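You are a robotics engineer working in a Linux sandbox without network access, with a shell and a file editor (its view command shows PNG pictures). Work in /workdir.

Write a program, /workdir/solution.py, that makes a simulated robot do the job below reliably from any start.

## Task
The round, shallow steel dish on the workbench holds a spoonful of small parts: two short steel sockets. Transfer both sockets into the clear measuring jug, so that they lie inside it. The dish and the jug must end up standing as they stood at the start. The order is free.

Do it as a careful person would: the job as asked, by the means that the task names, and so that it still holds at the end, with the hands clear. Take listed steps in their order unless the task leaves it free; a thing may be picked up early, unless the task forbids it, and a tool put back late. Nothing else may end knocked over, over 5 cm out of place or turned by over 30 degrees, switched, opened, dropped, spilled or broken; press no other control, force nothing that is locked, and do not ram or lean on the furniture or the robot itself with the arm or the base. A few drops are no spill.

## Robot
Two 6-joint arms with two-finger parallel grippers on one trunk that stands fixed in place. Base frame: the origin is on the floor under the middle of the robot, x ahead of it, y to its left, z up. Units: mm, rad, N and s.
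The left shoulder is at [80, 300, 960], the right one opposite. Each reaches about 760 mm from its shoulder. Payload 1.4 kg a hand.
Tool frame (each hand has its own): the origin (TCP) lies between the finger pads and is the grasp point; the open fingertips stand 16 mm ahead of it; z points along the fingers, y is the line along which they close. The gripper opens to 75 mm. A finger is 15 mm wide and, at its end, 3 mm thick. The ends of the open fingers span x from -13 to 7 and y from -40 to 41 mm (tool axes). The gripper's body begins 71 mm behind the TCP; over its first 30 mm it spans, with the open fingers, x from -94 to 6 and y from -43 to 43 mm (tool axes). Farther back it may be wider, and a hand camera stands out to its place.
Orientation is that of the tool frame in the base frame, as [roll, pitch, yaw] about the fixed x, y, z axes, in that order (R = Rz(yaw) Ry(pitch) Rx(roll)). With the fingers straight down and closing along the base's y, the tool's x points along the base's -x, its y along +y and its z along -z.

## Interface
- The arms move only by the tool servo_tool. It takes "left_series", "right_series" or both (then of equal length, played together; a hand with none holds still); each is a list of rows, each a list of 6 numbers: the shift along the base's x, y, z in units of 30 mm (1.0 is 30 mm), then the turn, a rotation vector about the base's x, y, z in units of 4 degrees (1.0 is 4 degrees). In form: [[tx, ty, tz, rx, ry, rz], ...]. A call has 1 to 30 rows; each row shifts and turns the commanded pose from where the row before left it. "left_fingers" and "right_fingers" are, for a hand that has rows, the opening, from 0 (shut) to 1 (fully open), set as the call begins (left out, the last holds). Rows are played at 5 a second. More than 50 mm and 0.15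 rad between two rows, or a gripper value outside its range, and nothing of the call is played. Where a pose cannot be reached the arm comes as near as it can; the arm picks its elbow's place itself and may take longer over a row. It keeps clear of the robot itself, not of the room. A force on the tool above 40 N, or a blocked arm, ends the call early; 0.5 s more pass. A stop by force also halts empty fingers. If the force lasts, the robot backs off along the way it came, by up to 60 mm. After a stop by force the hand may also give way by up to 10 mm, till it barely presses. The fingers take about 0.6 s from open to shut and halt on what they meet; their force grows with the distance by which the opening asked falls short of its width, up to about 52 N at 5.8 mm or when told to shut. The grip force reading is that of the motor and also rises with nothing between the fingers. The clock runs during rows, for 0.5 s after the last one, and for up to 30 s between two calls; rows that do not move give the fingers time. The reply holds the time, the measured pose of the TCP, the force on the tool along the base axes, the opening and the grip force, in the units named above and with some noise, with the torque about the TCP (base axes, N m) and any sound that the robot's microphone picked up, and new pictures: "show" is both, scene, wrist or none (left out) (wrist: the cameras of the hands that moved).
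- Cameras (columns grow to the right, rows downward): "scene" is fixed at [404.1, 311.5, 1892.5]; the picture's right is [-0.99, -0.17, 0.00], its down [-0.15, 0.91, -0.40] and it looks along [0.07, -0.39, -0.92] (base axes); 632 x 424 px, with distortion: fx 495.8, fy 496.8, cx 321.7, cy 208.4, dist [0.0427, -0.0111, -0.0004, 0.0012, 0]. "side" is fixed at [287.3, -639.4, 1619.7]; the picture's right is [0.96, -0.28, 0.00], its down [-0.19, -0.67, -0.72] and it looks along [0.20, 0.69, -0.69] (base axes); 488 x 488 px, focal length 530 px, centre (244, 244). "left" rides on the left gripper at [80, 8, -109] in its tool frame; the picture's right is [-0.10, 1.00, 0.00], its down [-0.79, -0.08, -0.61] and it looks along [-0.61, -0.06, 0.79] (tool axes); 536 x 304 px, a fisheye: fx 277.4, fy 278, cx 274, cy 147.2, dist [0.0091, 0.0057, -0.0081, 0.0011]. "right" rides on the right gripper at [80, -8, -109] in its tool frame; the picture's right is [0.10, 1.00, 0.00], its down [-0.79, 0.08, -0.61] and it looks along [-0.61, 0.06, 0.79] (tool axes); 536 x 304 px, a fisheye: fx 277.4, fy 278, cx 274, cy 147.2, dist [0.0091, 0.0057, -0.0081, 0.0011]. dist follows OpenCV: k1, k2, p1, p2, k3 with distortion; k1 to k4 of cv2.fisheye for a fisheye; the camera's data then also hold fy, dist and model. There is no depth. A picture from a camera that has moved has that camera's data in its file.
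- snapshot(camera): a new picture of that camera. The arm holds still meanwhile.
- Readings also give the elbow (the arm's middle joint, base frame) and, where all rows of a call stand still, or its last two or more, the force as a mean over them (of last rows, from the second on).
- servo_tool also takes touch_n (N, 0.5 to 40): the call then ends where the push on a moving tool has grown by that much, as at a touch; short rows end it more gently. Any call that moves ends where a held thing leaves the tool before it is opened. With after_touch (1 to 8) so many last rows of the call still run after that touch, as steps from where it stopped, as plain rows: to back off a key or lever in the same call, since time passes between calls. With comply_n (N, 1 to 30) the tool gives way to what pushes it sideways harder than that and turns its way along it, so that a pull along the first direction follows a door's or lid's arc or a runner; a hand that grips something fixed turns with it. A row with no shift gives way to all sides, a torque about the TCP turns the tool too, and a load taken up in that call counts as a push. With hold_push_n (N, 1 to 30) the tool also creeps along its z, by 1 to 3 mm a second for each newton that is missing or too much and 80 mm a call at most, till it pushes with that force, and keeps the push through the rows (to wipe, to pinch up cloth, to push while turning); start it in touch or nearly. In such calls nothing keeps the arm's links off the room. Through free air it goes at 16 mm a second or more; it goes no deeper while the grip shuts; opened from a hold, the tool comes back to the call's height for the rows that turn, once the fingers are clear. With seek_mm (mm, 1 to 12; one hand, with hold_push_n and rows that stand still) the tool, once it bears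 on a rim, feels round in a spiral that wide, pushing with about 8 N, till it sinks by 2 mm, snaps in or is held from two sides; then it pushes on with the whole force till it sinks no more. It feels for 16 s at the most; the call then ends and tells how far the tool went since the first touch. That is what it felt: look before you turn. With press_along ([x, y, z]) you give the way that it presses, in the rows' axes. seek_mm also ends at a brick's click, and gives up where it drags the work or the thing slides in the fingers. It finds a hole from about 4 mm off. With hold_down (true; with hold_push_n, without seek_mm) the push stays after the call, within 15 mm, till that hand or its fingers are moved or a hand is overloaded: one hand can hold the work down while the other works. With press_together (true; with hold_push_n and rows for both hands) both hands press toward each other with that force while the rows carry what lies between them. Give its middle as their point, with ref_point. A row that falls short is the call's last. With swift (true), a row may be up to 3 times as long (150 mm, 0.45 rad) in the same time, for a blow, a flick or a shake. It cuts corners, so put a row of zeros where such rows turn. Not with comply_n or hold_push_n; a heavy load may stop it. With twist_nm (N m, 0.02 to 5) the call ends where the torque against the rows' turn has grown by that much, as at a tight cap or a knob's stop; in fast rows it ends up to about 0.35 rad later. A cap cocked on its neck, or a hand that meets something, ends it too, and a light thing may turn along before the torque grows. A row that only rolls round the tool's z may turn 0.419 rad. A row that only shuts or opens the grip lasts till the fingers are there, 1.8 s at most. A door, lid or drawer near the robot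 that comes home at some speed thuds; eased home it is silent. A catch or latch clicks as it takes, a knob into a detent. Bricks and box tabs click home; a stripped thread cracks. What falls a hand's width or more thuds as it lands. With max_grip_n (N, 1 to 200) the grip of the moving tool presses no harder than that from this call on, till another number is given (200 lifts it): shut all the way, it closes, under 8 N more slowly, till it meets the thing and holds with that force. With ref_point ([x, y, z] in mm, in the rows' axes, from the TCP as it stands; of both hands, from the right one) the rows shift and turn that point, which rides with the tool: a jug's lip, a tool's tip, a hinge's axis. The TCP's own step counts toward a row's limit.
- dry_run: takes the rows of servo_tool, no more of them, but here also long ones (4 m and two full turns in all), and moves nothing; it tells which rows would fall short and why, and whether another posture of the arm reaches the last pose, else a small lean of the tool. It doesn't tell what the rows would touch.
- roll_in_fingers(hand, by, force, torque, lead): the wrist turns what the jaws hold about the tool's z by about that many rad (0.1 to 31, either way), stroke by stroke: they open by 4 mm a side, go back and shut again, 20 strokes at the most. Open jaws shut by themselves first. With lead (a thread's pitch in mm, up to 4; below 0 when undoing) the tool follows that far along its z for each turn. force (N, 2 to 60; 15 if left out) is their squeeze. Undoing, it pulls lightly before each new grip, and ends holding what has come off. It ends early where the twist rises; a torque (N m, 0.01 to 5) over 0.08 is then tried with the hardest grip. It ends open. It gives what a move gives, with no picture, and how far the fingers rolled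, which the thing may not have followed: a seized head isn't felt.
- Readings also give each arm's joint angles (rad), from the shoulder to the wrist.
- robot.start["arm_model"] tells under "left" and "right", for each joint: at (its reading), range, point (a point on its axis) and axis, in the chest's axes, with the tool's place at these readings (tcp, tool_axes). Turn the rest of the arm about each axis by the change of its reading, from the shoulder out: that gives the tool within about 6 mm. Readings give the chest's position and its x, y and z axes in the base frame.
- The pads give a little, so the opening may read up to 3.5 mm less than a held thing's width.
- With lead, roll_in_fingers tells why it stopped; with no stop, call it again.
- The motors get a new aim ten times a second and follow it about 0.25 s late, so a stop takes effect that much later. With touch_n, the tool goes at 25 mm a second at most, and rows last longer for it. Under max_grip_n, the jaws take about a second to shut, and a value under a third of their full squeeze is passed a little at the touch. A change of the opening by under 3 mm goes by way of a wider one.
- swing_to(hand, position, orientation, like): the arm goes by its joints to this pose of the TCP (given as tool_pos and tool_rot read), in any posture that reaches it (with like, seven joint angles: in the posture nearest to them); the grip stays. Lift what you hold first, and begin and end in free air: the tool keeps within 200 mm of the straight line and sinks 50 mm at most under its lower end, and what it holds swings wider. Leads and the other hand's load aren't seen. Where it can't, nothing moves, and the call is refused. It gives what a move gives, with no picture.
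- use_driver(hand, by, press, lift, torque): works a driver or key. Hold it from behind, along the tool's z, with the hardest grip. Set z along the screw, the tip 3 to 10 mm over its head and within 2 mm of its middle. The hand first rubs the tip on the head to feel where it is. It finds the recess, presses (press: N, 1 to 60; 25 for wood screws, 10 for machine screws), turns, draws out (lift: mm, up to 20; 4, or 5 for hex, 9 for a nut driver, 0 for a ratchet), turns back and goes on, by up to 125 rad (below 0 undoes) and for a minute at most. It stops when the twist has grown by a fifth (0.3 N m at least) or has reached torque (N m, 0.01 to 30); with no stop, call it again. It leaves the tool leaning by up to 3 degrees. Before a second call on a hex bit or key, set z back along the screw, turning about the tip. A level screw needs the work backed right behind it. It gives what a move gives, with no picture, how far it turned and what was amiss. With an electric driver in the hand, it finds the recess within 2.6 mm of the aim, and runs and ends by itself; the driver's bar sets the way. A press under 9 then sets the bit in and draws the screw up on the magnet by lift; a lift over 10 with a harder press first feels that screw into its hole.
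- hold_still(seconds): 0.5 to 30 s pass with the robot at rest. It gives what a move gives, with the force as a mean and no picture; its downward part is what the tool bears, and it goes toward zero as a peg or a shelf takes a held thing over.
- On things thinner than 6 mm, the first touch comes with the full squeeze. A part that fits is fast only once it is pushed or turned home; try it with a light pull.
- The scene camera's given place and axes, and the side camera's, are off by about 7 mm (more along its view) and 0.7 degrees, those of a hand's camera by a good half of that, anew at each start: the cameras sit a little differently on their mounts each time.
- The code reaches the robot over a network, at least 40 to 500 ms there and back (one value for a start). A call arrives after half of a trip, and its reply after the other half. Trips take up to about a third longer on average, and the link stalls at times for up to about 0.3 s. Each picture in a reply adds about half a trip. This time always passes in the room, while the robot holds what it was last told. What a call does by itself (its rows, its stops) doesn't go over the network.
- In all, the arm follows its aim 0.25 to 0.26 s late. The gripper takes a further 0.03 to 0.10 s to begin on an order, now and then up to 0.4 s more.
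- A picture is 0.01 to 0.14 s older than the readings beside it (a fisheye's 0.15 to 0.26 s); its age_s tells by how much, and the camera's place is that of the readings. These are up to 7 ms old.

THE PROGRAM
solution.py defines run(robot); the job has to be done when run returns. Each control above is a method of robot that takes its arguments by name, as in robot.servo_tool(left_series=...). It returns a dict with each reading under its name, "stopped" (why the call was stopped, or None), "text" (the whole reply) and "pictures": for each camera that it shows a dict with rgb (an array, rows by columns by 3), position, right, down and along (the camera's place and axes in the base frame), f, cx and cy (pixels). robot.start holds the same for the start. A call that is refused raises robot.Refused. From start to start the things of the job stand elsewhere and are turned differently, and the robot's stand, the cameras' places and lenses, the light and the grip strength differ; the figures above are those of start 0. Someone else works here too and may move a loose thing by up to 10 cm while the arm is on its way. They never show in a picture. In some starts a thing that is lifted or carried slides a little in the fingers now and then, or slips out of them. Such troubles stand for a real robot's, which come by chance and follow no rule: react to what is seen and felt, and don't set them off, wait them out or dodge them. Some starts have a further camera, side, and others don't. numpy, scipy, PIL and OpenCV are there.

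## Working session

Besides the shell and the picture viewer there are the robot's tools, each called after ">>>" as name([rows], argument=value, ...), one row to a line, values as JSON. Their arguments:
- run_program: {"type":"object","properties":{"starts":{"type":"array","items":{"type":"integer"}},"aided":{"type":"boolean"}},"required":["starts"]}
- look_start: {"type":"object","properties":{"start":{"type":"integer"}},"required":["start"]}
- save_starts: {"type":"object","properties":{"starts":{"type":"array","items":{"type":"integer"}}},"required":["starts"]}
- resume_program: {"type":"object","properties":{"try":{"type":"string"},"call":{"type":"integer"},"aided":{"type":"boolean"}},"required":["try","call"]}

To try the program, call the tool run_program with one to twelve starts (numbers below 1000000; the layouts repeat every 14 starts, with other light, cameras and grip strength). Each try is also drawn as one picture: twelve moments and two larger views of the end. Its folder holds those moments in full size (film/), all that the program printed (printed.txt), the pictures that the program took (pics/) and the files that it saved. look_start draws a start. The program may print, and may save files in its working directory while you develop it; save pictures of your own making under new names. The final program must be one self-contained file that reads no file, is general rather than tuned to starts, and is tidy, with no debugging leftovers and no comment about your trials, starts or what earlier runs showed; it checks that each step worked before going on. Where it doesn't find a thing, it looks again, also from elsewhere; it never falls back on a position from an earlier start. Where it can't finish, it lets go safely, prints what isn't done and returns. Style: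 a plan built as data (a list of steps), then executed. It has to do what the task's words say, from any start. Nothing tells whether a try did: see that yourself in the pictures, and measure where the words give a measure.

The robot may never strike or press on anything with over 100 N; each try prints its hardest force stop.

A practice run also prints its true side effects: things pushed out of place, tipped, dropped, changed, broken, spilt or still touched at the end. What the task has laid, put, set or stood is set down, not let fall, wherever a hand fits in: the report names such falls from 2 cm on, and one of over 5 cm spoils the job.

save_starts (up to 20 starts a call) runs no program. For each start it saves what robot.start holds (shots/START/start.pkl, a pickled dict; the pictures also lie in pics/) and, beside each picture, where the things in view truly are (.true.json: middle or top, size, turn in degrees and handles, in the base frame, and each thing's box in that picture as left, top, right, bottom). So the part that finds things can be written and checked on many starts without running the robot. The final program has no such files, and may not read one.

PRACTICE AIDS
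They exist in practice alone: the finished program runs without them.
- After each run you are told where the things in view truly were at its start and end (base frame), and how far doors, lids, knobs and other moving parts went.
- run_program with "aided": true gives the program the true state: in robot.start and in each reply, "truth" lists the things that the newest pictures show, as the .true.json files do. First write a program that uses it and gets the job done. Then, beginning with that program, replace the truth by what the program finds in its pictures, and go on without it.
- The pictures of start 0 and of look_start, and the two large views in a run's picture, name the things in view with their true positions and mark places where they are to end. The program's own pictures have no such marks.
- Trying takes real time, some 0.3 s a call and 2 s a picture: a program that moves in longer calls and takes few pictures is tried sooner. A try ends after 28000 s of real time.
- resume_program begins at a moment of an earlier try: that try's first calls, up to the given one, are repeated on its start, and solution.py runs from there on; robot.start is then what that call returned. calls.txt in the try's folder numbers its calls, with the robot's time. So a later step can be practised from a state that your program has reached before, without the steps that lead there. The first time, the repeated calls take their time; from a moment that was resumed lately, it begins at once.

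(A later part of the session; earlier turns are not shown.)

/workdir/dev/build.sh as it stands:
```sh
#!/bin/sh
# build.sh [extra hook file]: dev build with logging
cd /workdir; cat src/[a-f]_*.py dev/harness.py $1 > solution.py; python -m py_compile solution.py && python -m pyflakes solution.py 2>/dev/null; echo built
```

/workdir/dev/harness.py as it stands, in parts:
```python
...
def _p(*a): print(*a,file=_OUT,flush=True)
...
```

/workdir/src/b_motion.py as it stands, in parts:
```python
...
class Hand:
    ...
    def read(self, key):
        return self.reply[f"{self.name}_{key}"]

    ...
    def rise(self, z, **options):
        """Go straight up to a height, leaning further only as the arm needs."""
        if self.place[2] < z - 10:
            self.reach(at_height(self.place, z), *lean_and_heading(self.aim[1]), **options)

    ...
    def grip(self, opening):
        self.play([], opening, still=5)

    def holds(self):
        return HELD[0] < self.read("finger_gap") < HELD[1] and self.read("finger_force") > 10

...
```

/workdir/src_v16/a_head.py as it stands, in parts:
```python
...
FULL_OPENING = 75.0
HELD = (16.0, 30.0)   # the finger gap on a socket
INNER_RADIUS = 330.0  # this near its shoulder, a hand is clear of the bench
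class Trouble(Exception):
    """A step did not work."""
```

View /workdir/dev/c.png

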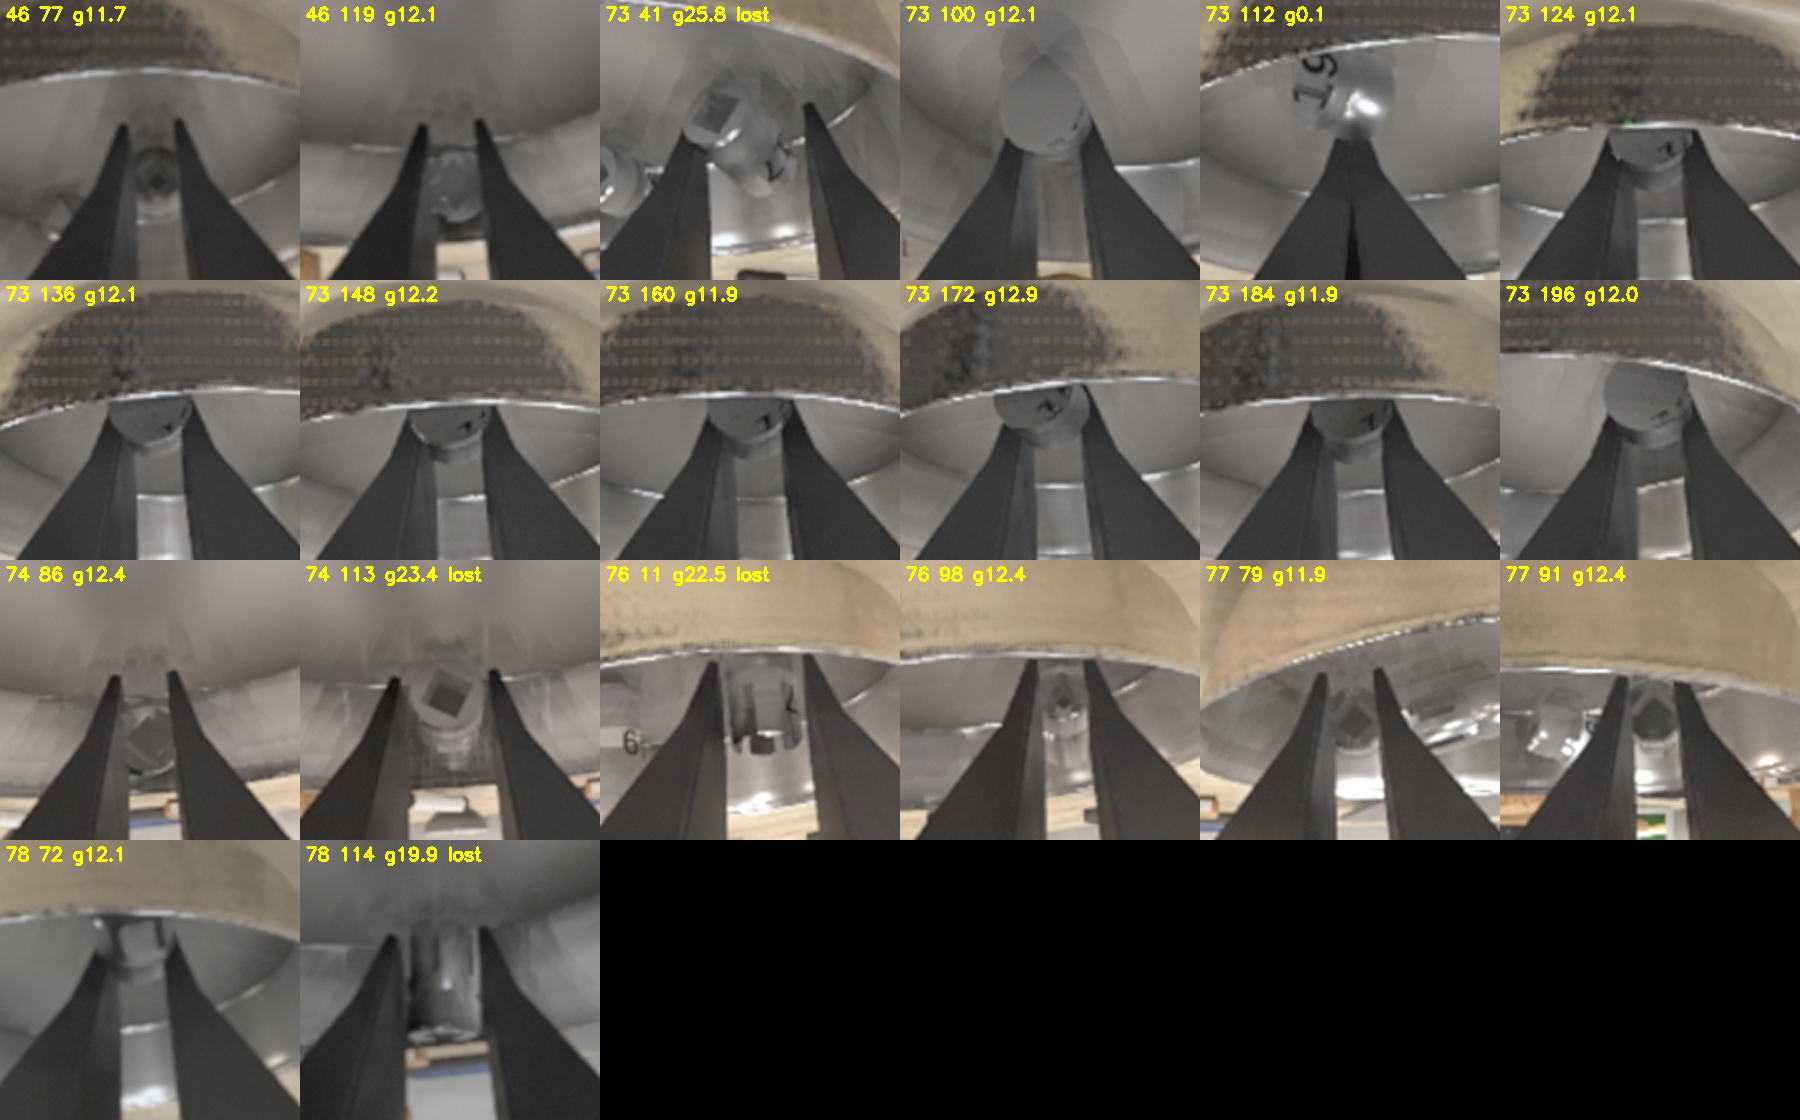

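```bash
cd /workdir; grep -H "left the tool" runs/02[12]*/trace.txt | grep -v TROUBLE | cut -c1-110; sed -i 's/^HELD = (16.0, 30.0)   # the finger gap on a socket/HELD = (9.0, 30.0)    # the finger gap on a socket, from its narrow end to its length/' src/a_head.py; cat > dev/hook_dish.py <<'E'

_N=[0]; _rng=np.random.default_rng(int(_t.time()))
def HOOK(job,name):
    h=job.hand
    if name=='lift' and _N[0]<5 and h.holds() and h.read('finger_gap')>16 and _rng.random()<0.9:
        _N[0]+=1
        h.rise(_rng.choice([945,965,990,1040]),pace=12); h.grip(32); h.grip(0); _p('STAGED drop at',h.place); job.misses=_N[0]%2
        raise Trouble('staged drop')
E
sh dev/build.sh dev/hook_dish.py
```

```text
runs/021_start73/trace.txt:   lift l 163.9 at [622.3 217.7 964.2] trail [0. 0. 0.] lean 39 q4 0.831 F [-1.7, 1
runs/021_start76/trace.txt:   lift l 67.4 at [ 621.1  133.6 1018.2] trail [0. 0. 0.] lean 45 q4 0.834 F [-0.7,
runs/021_start76/trace.txt:   lift l 267.2 at [ 633.3  105.  1050.6] trail [0. 0. 0.] lean 54 q4 0.838 F [-12.
runs/022_start73/trace.txt:   lift l 101.0 at [613.7 241.1 978. ] trail [0. 0. 0.] lean 41 q4 0.782 F [-0.3, -
runs/022_start74/trace.txt:   lift l 299.1 at [644.3 101.4 961. ] trail [0. 0. 0.] lean 47 q4 0.805 F [-1.9, 0
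runs/022_start76/trace.txt:   lift l 31.4 at [616.2 134.4 992.3] trail [0. 0. 0.] lean 41 q4 0.808 F [6.1, -1.
runs/022_start78/trace.txt:   lift l 300.3 at [643.6 256.3 960. ] trail [0. 0. 0.] lean 43 q4 0.822 F [0.7, 0.
built
```

>>> run_program(starts=[73,76,79,41,43,49,50,51], aided=true)

```text
start 73: the program ran to its end; ended at 286 s after 124 calls; force stops 0; side effects: none; picture: runs/023_start73/film.png
truly, at the start (base frame, mm): socket middle [586.0, 195.0, 908.0], turned -180.0 degrees; measuring jug middle [610.0, 33.0, 952.0], turned -34.0 degrees; socket middle [586.0, 245.0, 908.0], turned -180.0 degrees; steel parts dish middle [596.0, 220.0, 901.0], turned 180.0 degrees; vernier caliper middle [695.0, 550.0, 882.0], turned -90.0 degrees; caliper slide middle [705.0, 616.0, 884.0], slid to 20.0 (shut 0.0, open 150.0)
truly, at the end (base frame, mm): socket middle [573.0, 25.0, 895.0], turned 106.0 degrees; measuring jug middle [610.0, 33.0, 952.0], turned -34.0 degrees; socket middle [599.0, 49.0, 894.0], turned -99.0 degrees; steel parts dish middle [596.0, 220.0, 901.0], turned -180.0 degrees
truly, parts that move: caliper slide slides from 0 (shut) to 150 (open) mm: 20 at the start, 20 to 20 on the way, 20 at the end; parts scale tare button slides from 0 (shut) to 2 (open) mm: -0 at the start, -0 to -0 on the way, -0 at the end; middle workbench drawer slides from 0 (shut) to 565 (open) mm: 0 at the start, 0 to 0 on the way, 0 at the end; left workbench drawer slides from 0 (shut) to 565 (open) mm: 0 at the start, 0 to 0 on the way, 0 at the end
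lift: staged drop
lift: staged drop
lift: staged drop
lift: staged drop
grip: no socket is between the fingers
lift: staged drop
Both sockets lie in the jug.

start 76: the program ran to its end; ended at 133 s after 49 calls; force stops 0; side effects: none; picture: runs/023_start76/film.png
truly, at the start (base frame, mm): socket middle [618.0, 95.0, 908.0], turned -180.0 degrees; measuring jug middle [667.0, -123.0, 952.0], turned -87.0 degrees; socket middle [618.0, 145.0, 908.0], turned -180.0 degrees; steel parts dish middle [628.0, 120.0, 901.0], turned 180.0 degrees; vernier caliper middle [695.0, 450.0, 882.0], turned -90.0 degrees; caliper slide middle [705.0, 516.0, 884.0], slid to 20.0 (shut 0.0, open 150.0)
truly, at the end (base frame, mm): socket middle [679.0, -133.0, 895.0], turned 117.0 degrees; measuring jug middle [666.0, -122.0, 952.0], turned -87.0 degrees; socket middle [643.0, -116.0, 894.0], turned -57.0 degrees
truly, parts that move: caliper slide slides from 0 (shut) to 150 (open) mm: 20 at the start, 20 to 20 on the way, 20 at the end; parts scale tare button slides from 0 (shut) to 2 (open) mm: -0 at the start, -0 to -0 on the way, -0 at the end; middle workbench drawer slides from 0 (shut) to 565 (open) mm: 0 at the start, 0 to 0 on the way, 0 at the end; left workbench drawer slides from 0 (shut) to 565 (open) mm: 0 at the start, 0 to 0 on the way, 0 at the end
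lift: staged drop
Both sockets lie in the jug.

start 79: the program ran to its end; ended at 283 s after 125 calls; force stops 0; side effects: none; picture: runs/023_start79/film.png
truly, at the start (base frame, mm): socket middle [610.0, 192.0, 908.0], turned -180.0 degrees; measuring jug middle [612.0, -13.0, 952.0], turned 20.0 degrees; socket middle [610.0, 242.0, 908.0], turned -180.0 degrees; steel parts dish middle [620.0, 217.0, 901.0], turned 180.0 degrees; vernier caliper middle [645.0, 500.0, 882.0], turned -90.0 degrees; caliper slide middle [655.0, 566.0, 884.0], slid to 20.0 (shut 0.0, open 150.0); parts scale tare button middle [840.0, 315.0, 899.0], slid to -0.0 (shut 0.0, open 2.0); middle workbench drawer middle [745.0, -50.0, 755.0], slid to 0.0 (shut 0.0, open 565.0)
truly, at the end (base frame, mm): socket middle [619.0, -3.0, 895.0], turned -45.0 degrees; measuring jug middle [609.0, -11.0, 952.0], turned 14.0 degrees; socket middle [582.0, -26.0, 894.0], turned 118.0 degrees; vernier caliper middle [645.0, 500.0, 882.0], turned -90.0 degrees; caliper slide middle [655.0, 566.0, 884.0], slid to 20.0 (shut 0.0, open 150.0); steel parts dish middle [626.0, 218.0, 901.0], turned 180.0 degrees
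truly, parts that move: caliper slide slides from 0 (shut) to 150 (open) mm: 20 at the start, 20 to 20 on the way, 20 at the end; parts scale tare button slides from 0 (shut) to 2 (open) mm: -0 at the start, -0 to -0 on the way, -0 at the end; middle workbench drawer slides from 0 (shut) to 565 (open) mm: 0 at the start, 0 to 0 on the way, 0 at the end; left workbench drawer slides from 0 (shut) to 565 (open) mm: 0 at the start, 0 to 0 on the way, 0 at the end
lift: staged drop
lift: staged drop
lift: staged drop
grip: no socket is between the fingers
lift: staged drop
lift: staged drop
Both sockets lie in the jug.

start 41: the program ran to its end; ended at 243 s after 93 calls; force stops 0; side effects: none; picture: runs/023_start41/film.png
truly, at the start (base frame, mm): socket middle [671.0, 145.0, 908.0], turned -180.0 degrees; measuring jug middle [683.0, -118.0, 952.0], turned -95.0 degrees; socket middle [671.0, 195.0, 908.0], turned -180.0 degrees; steel parts dish middle [681.0, 170.0, 901.0], turned 180.0 degrees; vernier caliper middle [645.0, 500.0, 882.0], turned -90.0 degrees; caliper slide middle [655.0, 566.0, 884.0], slid to 20.0 (shut 0.0, open 150.0); parts scale tare button middle [840.0, 315.0, 899.0], slid to -0.0 (shut 0.0, open 2.0); middle workbench drawer middle [745.0, -50.0, 755.0], slid to 0.0 (shut 0.0, open 565.0)
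truly, at the end (base frame, mm): socket middle [696.0, -75.0, 895.0], turned -9.0 degrees; measuring jug middle [683.0, -117.0, 952.0], turned -95.0 degrees; socket middle [660.0, -78.0, 898.0], turned 61.0 degrees; vernier caliper middle [645.0, 500.0, 882.0], turned -90.0 degrees; caliper slide middle [655.0, 566.0, 884.0], slid to 20.0 (shut 0.0, open 150.0)
truly, parts that move: caliper slide slides from 0 (shut) to 150 (open) mm: 20 at the start, 20 to 20 on the way, 20 at the end; parts scale tare button slides from 0 (shut) to 2 (open) mm: -0 at the start, -0 to -0 on the way, -0 at the end; middle workbench drawer slides from 0 (shut) to 565 (open) mm: 0 at the start, 0 to 0 on the way, 0 at the end; left workbench drawer slides from 0 (shut) to 565 (open) mm: 0 at the start, 0 to 0 on the way, 0 at the end
lift: staged drop
lift: staged drop
lift: staged drop
lift: staged drop
Both sockets lie in the jug.

start 43: the program ran to its end; ended at 288 s after 124 calls; force stops 0; side effects: none; picture: runs/023_start43/film.png
truly, at the start (base frame, mm): socket middle [610.0, 189.0, 908.0], turned -180.0 degrees; measuring jug middle [639.0, -83.0, 952.0], turned 78.0 degrees; socket middle [610.0, 239.0, 908.0], turned -180.0 degrees; steel parts dish middle [620.0, 214.0, 901.0], turned 180.0 degrees; vernier caliper middle [645.0, 500.0, 882.0], turned -90.0 degrees; caliper slide middle [655.0, 566.0, 884.0], slid to 20.0 (shut 0.0, open 150.0); parts scale tare button middle [840.0, 315.0, 899.0], slid to -0.0 (shut 0.0, open 2.0); middle workbench drawer middle [745.0, -50.0, 755.0], slid to 0.0 (shut 0.0, open 565.0)
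truly, at the end (base frame, mm): socket middle [610.0, -118.0, 898.0], turned 81.0 degrees; measuring jug middle [639.0, -83.0, 952.0], turned 78.0 degrees; socket middle [641.0, -69.0, 894.0], turned 70.0 degrees; vernier caliper middle [645.0, 500.0, 882.0], turned -90.0 degrees; caliper slide middle [655.0, 566.0, 884.0], slid to 20.0 (shut 0.0, open 150.0); steel parts dish middle [621.0, 214.0, 901.0], turned 179.0 degrees
truly, parts that move: caliper slide slides from 0 (shut) to 150 (open) mm: 20 at the start, 20 to 20 on the way, 20 at the end; parts scale tare button slides from 0 (shut) to 2 (open) mm: -0 at the start, -0 to -0 on the way, -0 at the end; middle workbench drawer slides from 0 (shut) to 565 (open) mm: 0 at the start, 0 to 0 on the way, 0 at the end; left workbench drawer slides from 0 (shut) to 565 (open) mm: 0 at the start, 0 to 0 on the way, 0 at the end
lift: staged drop
lift: staged drop
lift: staged drop
lift: staged drop
lift: a move ended early: stopped in row 9 (left hand): the held thing left the tool; the commanded pose is now the measured one
lift: staged drop
Both sockets lie in the jug.

start 49: the program ran to its end; ended at 319 s after 119 calls; force stops 0; side effects: none; picture: runs/023_start49/film.png
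truly, at the start (base frame, mm): socket middle [610.0, 204.0, 908.0], turned -180.0 degrees; measuring jug middle [568.0, -111.0, 952.0], turned 152.0 degrees; socket middle [610.0, 254.0, 908.0], turned -180.0 degrees; steel parts dish middle [620.0, 229.0, 901.0], turned 180.0 degrees; vernier caliper middle [645.0, 500.0, 882.0], turned -90.0 degrees; caliper slide middle [655.0, 566.0, 884.0], slid to 20.0 (shut 0.0, open 150.0); parts scale tare button middle [840.0, 315.0, 899.0], slid to -0.0 (shut 0.0, open 2.0); middle workbench drawer middle [745.0, -50.0, 755.0], slid to 0.0 (shut 0.0, open 565.0)
truly, at the end (base frame, mm): socket middle [578.0, -138.0, 895.0], turned -7.0 degrees; measuring jug middle [568.0, -111.0, 952.0], turned 152.0 degrees; socket middle [593.0, -100.0, 894.0], turned 115.0 degrees; vernier caliper middle [645.0, 500.0, 882.0], turned -90.0 degrees; caliper slide middle [655.0, 566.0, 884.0], slid to 20.0 (shut 0.0, open 150.0); steel parts dish middle [620.0, 229.0, 901.0], turned 179.0 degrees
truly, parts that move: caliper slide slides from 0 (shut) to 150 (open) mm: 20 at the start, 20 to 20 on the way, 20 at the end; parts scale tare button slides from 0 (shut) to 2 (open) mm: -0 at the start, -0 to -0 on the way, -0 at the end; middle workbench drawer slides from 0 (shut) to 565 (open) mm: 0 at the start, 0 to 0 on the way, 0 at the end; left workbench drawer slides from 0 (shut) to 565 (open) mm: 0 at the start, 0 to 0 on the way, 0 at the end
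lift: staged drop
close_in: a socket is no longer where it was seen
lift: staged drop
lift: staged drop
lift: staged drop
lift: staged drop
Both sockets lie in the jug.

start 50: the program ran to its end; ended at 313 s after 140 calls; force stops 0; side effects: none; picture: runs/023_start50/film.png
truly, at the start (base frame, mm): socket middle [610.0, 219.0, 908.0], turned -180.0 degrees; measuring jug middle [588.0, -89.0, 952.0], turned 41.0 degrees; socket middle [610.0, 269.0, 908.0], turned -180.0 degrees; steel parts dish middle [620.0, 244.0, 901.0], turned 180.0 degrees; vernier caliper middle [645.0, 500.0, 882.0], turned -90.0 degrees; caliper slide middle [655.0, 566.0, 884.0], slid to 20.0 (shut 0.0, open 150.0); parts scale tare button middle [840.0, 315.0, 899.0], slid to -0.0 (shut 0.0, open 2.0); middle workbench drawer middle [745.0, -50.0, 755.0], slid to 0.0 (shut 0.0, open 565.0)
truly, at the end (base frame, mm): socket middle [564.0, -106.0, 895.0], turned -122.0 degrees; measuring jug middle [588.0, -89.0, 952.0], turned 41.0 degrees; socket middle [551.0, -74.0, 895.0], turned -19.0 degrees; vernier caliper middle [645.0, 500.0, 882.0], turned -90.0 degrees; caliper slide middle [655.0, 566.0, 884.0], slid to 20.0 (shut 0.0, open 150.0); steel parts dish middle [621.0, 244.0, 901.0], turned 180.0 degrees
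truly, parts that move: caliper slide slides from 0 (shut) to 150 (open) mm: 20 at the start, 20 to 20 on the way, 20 at the end; parts scale tare button slides from 0 (shut) to 2 (open) mm: -0 at the start, -0 to -0 on the way, -0 at the end; middle workbench drawer slides from 0 (shut) to 565 (open) mm: 0 at the start, 0 to 0 on the way, 0 at the end; left workbench drawer slides from 0 (shut) to 565 (open) mm: 0 at the start, 0 to 0 on the way, 0 at the end
close_in: a socket is no longer where it was seen
lift: staged drop
close_in: a socket is no longer where it was seen
lift: staged drop
lift: staged drop
lift: staged drop
grip: no socket is between the fingers
lift: staged drop
Both sockets lie in the jug.

start 51: the program ran to its end; ended at 442 s after 192 calls; force stops 0; side effects: none; picture: runs/023_start51/film.png
truly, at the start (base frame, mm): socket middle [610.0, 192.0, 908.0], turned -180.0 degrees; measuring jug middle [612.0, -13.0, 952.0], turned 20.0 degrees; socket middle [610.0, 242.0, 908.0], turned -180.0 degrees; steel parts dish middle [620.0, 217.0, 901.0], turned 180.0 degrees; vernier caliper middle [645.0, 500.0, 882.0], turned -90.0 degrees; caliper slide middle [655.0, 566.0, 884.0], slid to 20.0 (shut 0.0, open 150.0); parts scale tare button middle [840.0, 315.0, 899.0], slid to -0.0 (shut 0.0, open 2.0); middle workbench drawer middle [745.0, -50.0, 755.0], slid to 0.0 (shut 0.0, open 565.0); left workbench drawer middle [745.0, 555.0, 755.0], slid to 0.0 (shut 0.0, open 565.0)
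truly, at the end (base frame, mm): socket middle [580.0, -42.0, 895.0], turned 148.0 degrees; measuring jug middle [610.0, -11.0, 952.0], turned 18.0 degrees; socket middle [623.0, -29.0, 894.0], turned -16.0 degrees; vernier caliper middle [645.0, 500.0, 882.0], turned -90.0 degrees; caliper slide middle [655.0, 566.0, 884.0], slid to 20.0 (shut 0.0, open 150.0); steel parts dish middle [627.0, 217.0, 901.0], turned 176.0 degrees
truly, parts that move: caliper slide slides from 0 (shut) to 150 (open) mm: 20 at the start, 20 to 20 on the way, 20 at the end; parts scale tare button slides from 0 (shut) to 2 (open) mm: -0 at the start, -0 to -0 on the way, -0 at the end; middle workbench drawer slides from 0 (shut) to 565 (open) mm: 0 at the start, 0 to 0 on the way, 0 at the end; left workbench drawer slides from 0 (shut) to 565 (open) mm: 0 at the start, 0 to 0 on the way, 0 at the end
close_in: a socket is no longer where it was seen
lift: staged drop
grip: no socket is between the fingers
grip: no socket is between the fingers
lift: staged drop
lift: staged drop
lift: a move ended early: stopped in row 14 (left hand): the held thing left the tool; the commanded pose is now the measured one
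grip: no socket is between the fingers
grip: no socket is between the fingers
grip: no socket is between the fingers
lift: staged drop
lift: a move ended early: stopped in row 9 (left hand): the held thing left the tool; the commanded pose is now the measured one
Both sockets lie in the jug.
```

```bash
cd /workdir; ls; wc -l src/*.py; cat dev/build.sh; cat src/a_head.py src/b_motion.py
```

```text
__pycache__
dev
pics
runs
shots
solution.py
src
src_v16
start0
   38 src/a_head.py
  191 src/b_motion.py
  199 src/c_camera.py
  168 src/d_find.py
   80 src/e_grasp.py
  277 src/f_job.py
  953 total
#!/bin/sh
# build.sh [extra hook file]: dev build with logging
cd /workdir; cat src/[a-f]_*.py dev/harness.py $1 > solution.py; python -m py_compile solution.py && python -m pyflakes solution.py 2>/dev/null; echo built
"""Transfer the two sockets from the steel dish into the measuring jug.

The scene camera finds the dish and the jug by their circles. The hand camera
is placed against the fingers and the dish's rim, which tells where the hand
truly is, and then finds the sockets. Each socket is gripped, carried over the
bench, lowered into the jug's mouth and let go.

Lengths are in mm and angles in rad, in the base frame.
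"""
import copy
from collections import namedtuple

import cv2
import numpy as np
from scipy.optimize import least_squares
from scipy.spatial.transform import Rotation

UP = np.array([0.0, 0.0, 1.0])

# The things' shapes. A wall is given as (radius, height) of its foot and rim.
BENCH_Z = 880.0
BENCH_MIDDLE, BENCH_HALF = (630, 0), (180, 480)  # the part of it within reach
DISH_FLOOR_R, DISH_FLOOR_Z, DISH_RIM_R, DISH_RIM_Z = 61.0, 894.0, 75.0, 922.0
JUG_RING_R, JUG_RING_Z, JUG_RIM_R, JUG_RIM_Z = 40.3, 885.0, 60.0, 1025.0
SOCKET_R, SOCKET_H = 13.0, 28.0

# A finger's outline: tool x, thickness outward from its inner face, tool z.
FINGER = np.array([(6, 24.1, -50), (6, 7.7, -10.2), (6, 2.6, 17),
                   (-8, 1.4, 17), (-19.4, 1.4, 5), (-38.3, 1.4, -25)])
FULL_OPENING = 75.0
HELD = (9.0, 30.0)    # the finger gap on a socket, from its narrow end to its length
INNER_RADIUS = 330.0  # this near its shoulder, a hand is clear of the bench


class Trouble(Exception):
    """A step did not work."""


# ---------------------------------------------------------------- motion

def turn(vector):
    return Rotation.from_rotvec(vector).as_matrix()


def turn_between(start, end):
    return Rotation.from_matrix(end @ start.T).as_rotvec()


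def nearest_rotation(matrix):
    left, _, right = np.linalg.svd(matrix)
    return left @ right


def level(heading):
    return np.array([np.cos(heading), np.sin(heading), 0.0])


def at_height(point, z):
    return np.array([point[0], point[1], z], float)


def apart(a, b):
    """Level distance between points."""
    return np.linalg.norm(np.asarray(a)[..., :2] - np.asarray(b)[..., :2], axis=-1)


def leaning(heading, lean):
    """Tool axes: fingers leaning from straight down toward a heading, closing level."""
    ahead = level(heading)
    side = np.cross(UP, ahead)
    along = np.sin(lean) * ahead - np.cos(lean) * UP
    return np.column_stack([np.cross(side, along), side, along])


def lean_and_heading(tool):
    x, y, _ = np.cross(tool[:, 1], UP)
    return np.arccos(np.clip(-tool[2, 2], -1, 1)), np.arctan2(y, x)


class Arm:
    """Kinematics of one arm, from the model that the robot gives."""

    JOINTS = [0, 1, 3, 4, 5, 6]
    LEVER = 200.0  # mm that weigh as much as one rad
    ELBOW = 2
    # With the elbow nearly straight, the joints' friction reads as a large force and stops the arm.
    PLANNED_BEND, LEAST_BEND = 0.75, 0.52

    def __init__(self, start, name):
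        model = start["arm_model"][name]
        chest = np.array(start["chest position"])
        self.rest, self.range, points, axes = (
            np.array(model[key])[self.JOINTS] for key in ("at", "range", "point", "axis"))
        self.range[self.ELBOW, 0] = self.LEAST_BEND
        self.points = points + chest
        self.axes = axes / np.linalg.norm(axes, axis=1, keepdims=True)
        self.tcp = np.array(model["tcp"]) + chest
        self.tool = nearest_rotation(np.array(model["tool_axes"]).T)

    def forward(self, angles):
        """The TCP, the tool's axes and the Jacobian at these joint angles."""
        rot, shift, points, axes = np.eye(3), np.zeros(3), [], []
        joints = turn(self.axes * (angles - self.rest)[:, None])
        for point, axis, joint in zip(self.points, self.axes, joints):
            points.append(rot @ point + shift)
            axes.append(rot @ axis)
            shift = shift + rot @ (point - joint @ point)
            rot = rot @ joint
        tcp = rot @ self.tcp + shift
        jacobian = np.vstack([np.cross(axes, tcp - points).T, self.LEVER * np.transpose(axes)])
        return tcp, rot @ self.tool, jacobian

    def inverse(self, tcp, tool, angles, margin):
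        """Joint angles that come nearest to a pose, and how far they fall short."""
        for _ in range(40):
            now, axes, jacobian = self.forward(angles)
            error = np.r_[tcp - now, self.LEVER * turn_between(axes, tool)]
            if np.linalg.norm(error) < 0.05:
                break
            step = jacobian.T @ np.linalg.solve(jacobian @ jacobian.T + 25 * np.eye(6), error)
            step *= min(1.0, 0.4 / np.abs(step).max())
            angles = np.clip(angles + step, self.range[:, 0] + margin, self.range[:, 1] - margin)
        return angles, np.linalg.norm(error)

    def heading(self, point):
        """The direction from the shoulder to a point."""
        x, y = point[:2] - self.points[0, :2]
        return np.arctan2(y, x)

    def steepest(self, tcp, heading, least, most=1.7, bend=PLANNED_BEND):
        """The least lean at which the arm reaches a point with room to spare, or None."""
        swing = self.heading(tcp) * self.axes[0, 2]
        seed = np.array([swing, 0.8, 0.8, 0.8, np.pi / 2, 0.0])
        for lean in np.arange(least, most, 0.035):
            angles, short = self.inverse(tcp, leaning(heading, lean), seed, 0.06)
            if short < 0.5 and angles[self.ELBOW] > bend:
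                return lean
        return None


class Hand:
    """Moves one hand, in the frame in which the cameras place the things."""

    def __init__(self, robot, name):
        self.robot, self.name = robot, name
        self.arm = Arm(robot.start, name)
        self.reply = robot.start
        self.aim = self.read_pose()
        self.parking = np.array([275.0, np.sign(self.arm.points[0, 1]) * 450, 990.0])
        self.drift = np.zeros(3)  # where the TCP is seen, less where it is read
        self.twist = np.eye(3)    # the same for the tool's axes
        self.mount = None         # how its camera truly sits

    def read(self, key):
        return self.reply[f"{self.name}_{key}"]

    def read_pose(self):
        return np.array(self.read("tool_pos")), Rotation.from_euler("xyz", self.read("tool_rot")).as_matrix()

    @property
    def place(self):
        return self.read_pose()[0] + self.drift

    def play(self, poses, opening=None, still=2, **options):
        """Command poses, one row each."""
        poses = [self.aim] + poses
        rows = [[*(end[0] - start[0]) / 30, *np.degrees(turn_between(start[1], end[1])) / 4]
                for start, end in zip(poses, poses[1:])]
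        options[f"{self.name}_series"] = rows + [[0.0] * 6] * still
        if opening is not None:
            options[f"{self.name}_fingers"] = opening / FULL_OPENING
        self.reply, self.aim = self.robot.servo_tool(**options), poses[-1]
        if self.reply["stopped"] or any("out of reach" in key for key in self.reply):
            # The commanded pose is unsure now, so set it to where the hand stands.
            self.aim = self.read_pose()
            self.robot.swing_to(hand=self.name, position=self.read("tool_pos"),
                                orientation=self.read("tool_rot"), like=self.read("joint angles"))
            raise Trouble(f"a move ended early: {self.reply['stopped'] or 'out of reach'}")

    def move(self, place, tool=None, pace=25.0, **options):
        """Go to a pose with all joints turning evenly, about pace mm a row."""
        tcp = place - self.drift
        tool = self.aim[1] if tool is None else tool
        measured = np.array(self.read("joint angles"))[Arm.JOINTS]
        first, _ = self.arm.inverse(*self.aim, measured, 0.02)
        last, short = self.arm.inverse(tcp, tool, first, 0.03)
        DEBUG['short']=max(DEBUG.get('short',0),short)
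        if short > 15:
            raise Trouble("a pose is out of the arm's reach")
        rows = max(np.linalg.norm(tcp - self.aim[0]) / pace,
                   np.linalg.norm(turn_between(self.aim[1], tool)) / 0.08)
        shares = np.linspace(0, 1, min(int(rows) + 2, 28))[1:]
        self.play([self.arm.forward(first + share * (last - first))[:2] for share in shares], **options)

    def reach(self, place, least, heading=None, bend=Arm.PLANNED_BEND, **options):
        """Go to a point with the fingers as steep as the arm allows, leaning away from the shoulder."""
        heading = self.arm.heading(place) if heading is None else heading
        lean = self.arm.steepest(place - self.drift, heading, least, bend=bend)
        if lean is None:
            raise Trouble("a place is out of the arm's reach")
        self.move(place, leaning(heading, lean), **options)

    def rise(self, z, **options):
        """Go straight up to a height, leaning further only as the arm needs."""
        if self.place[2] < z - 10:
            self.reach(at_height(self.place, z), *lean_and_heading(self.aim[1]), **options)

    def nudge(self, place, share=1.0, **options):
        """Go on toward a point near by, allowing for how far the arm trails its command."""
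        self.move(self.aim[0] + self.drift + share * (place - self.place), **options)

    def grip(self, opening):
        self.play([], opening, still=5)

    def holds(self):
        return HELD[0] < self.read("finger_gap") < HELD[1] and self.read("finger_force") > 10

    def inner(self, point, z):
        """A place on the way from the shoulder to a point, short of the bench."""
        return at_height(self.arm.points[0] + INNER_RADIUS * level(self.arm.heading(point)), z)

    def park(self):
        """Go beside the trunk, out of the scene camera's view of the bench."""
        self.move(self.parking + self.drift, leaning(self.arm.heading(self.parking), 0.1))

    def is_parked(self):
        return np.linalg.norm(self.read_pose()[0] - self.parking) < 30
```

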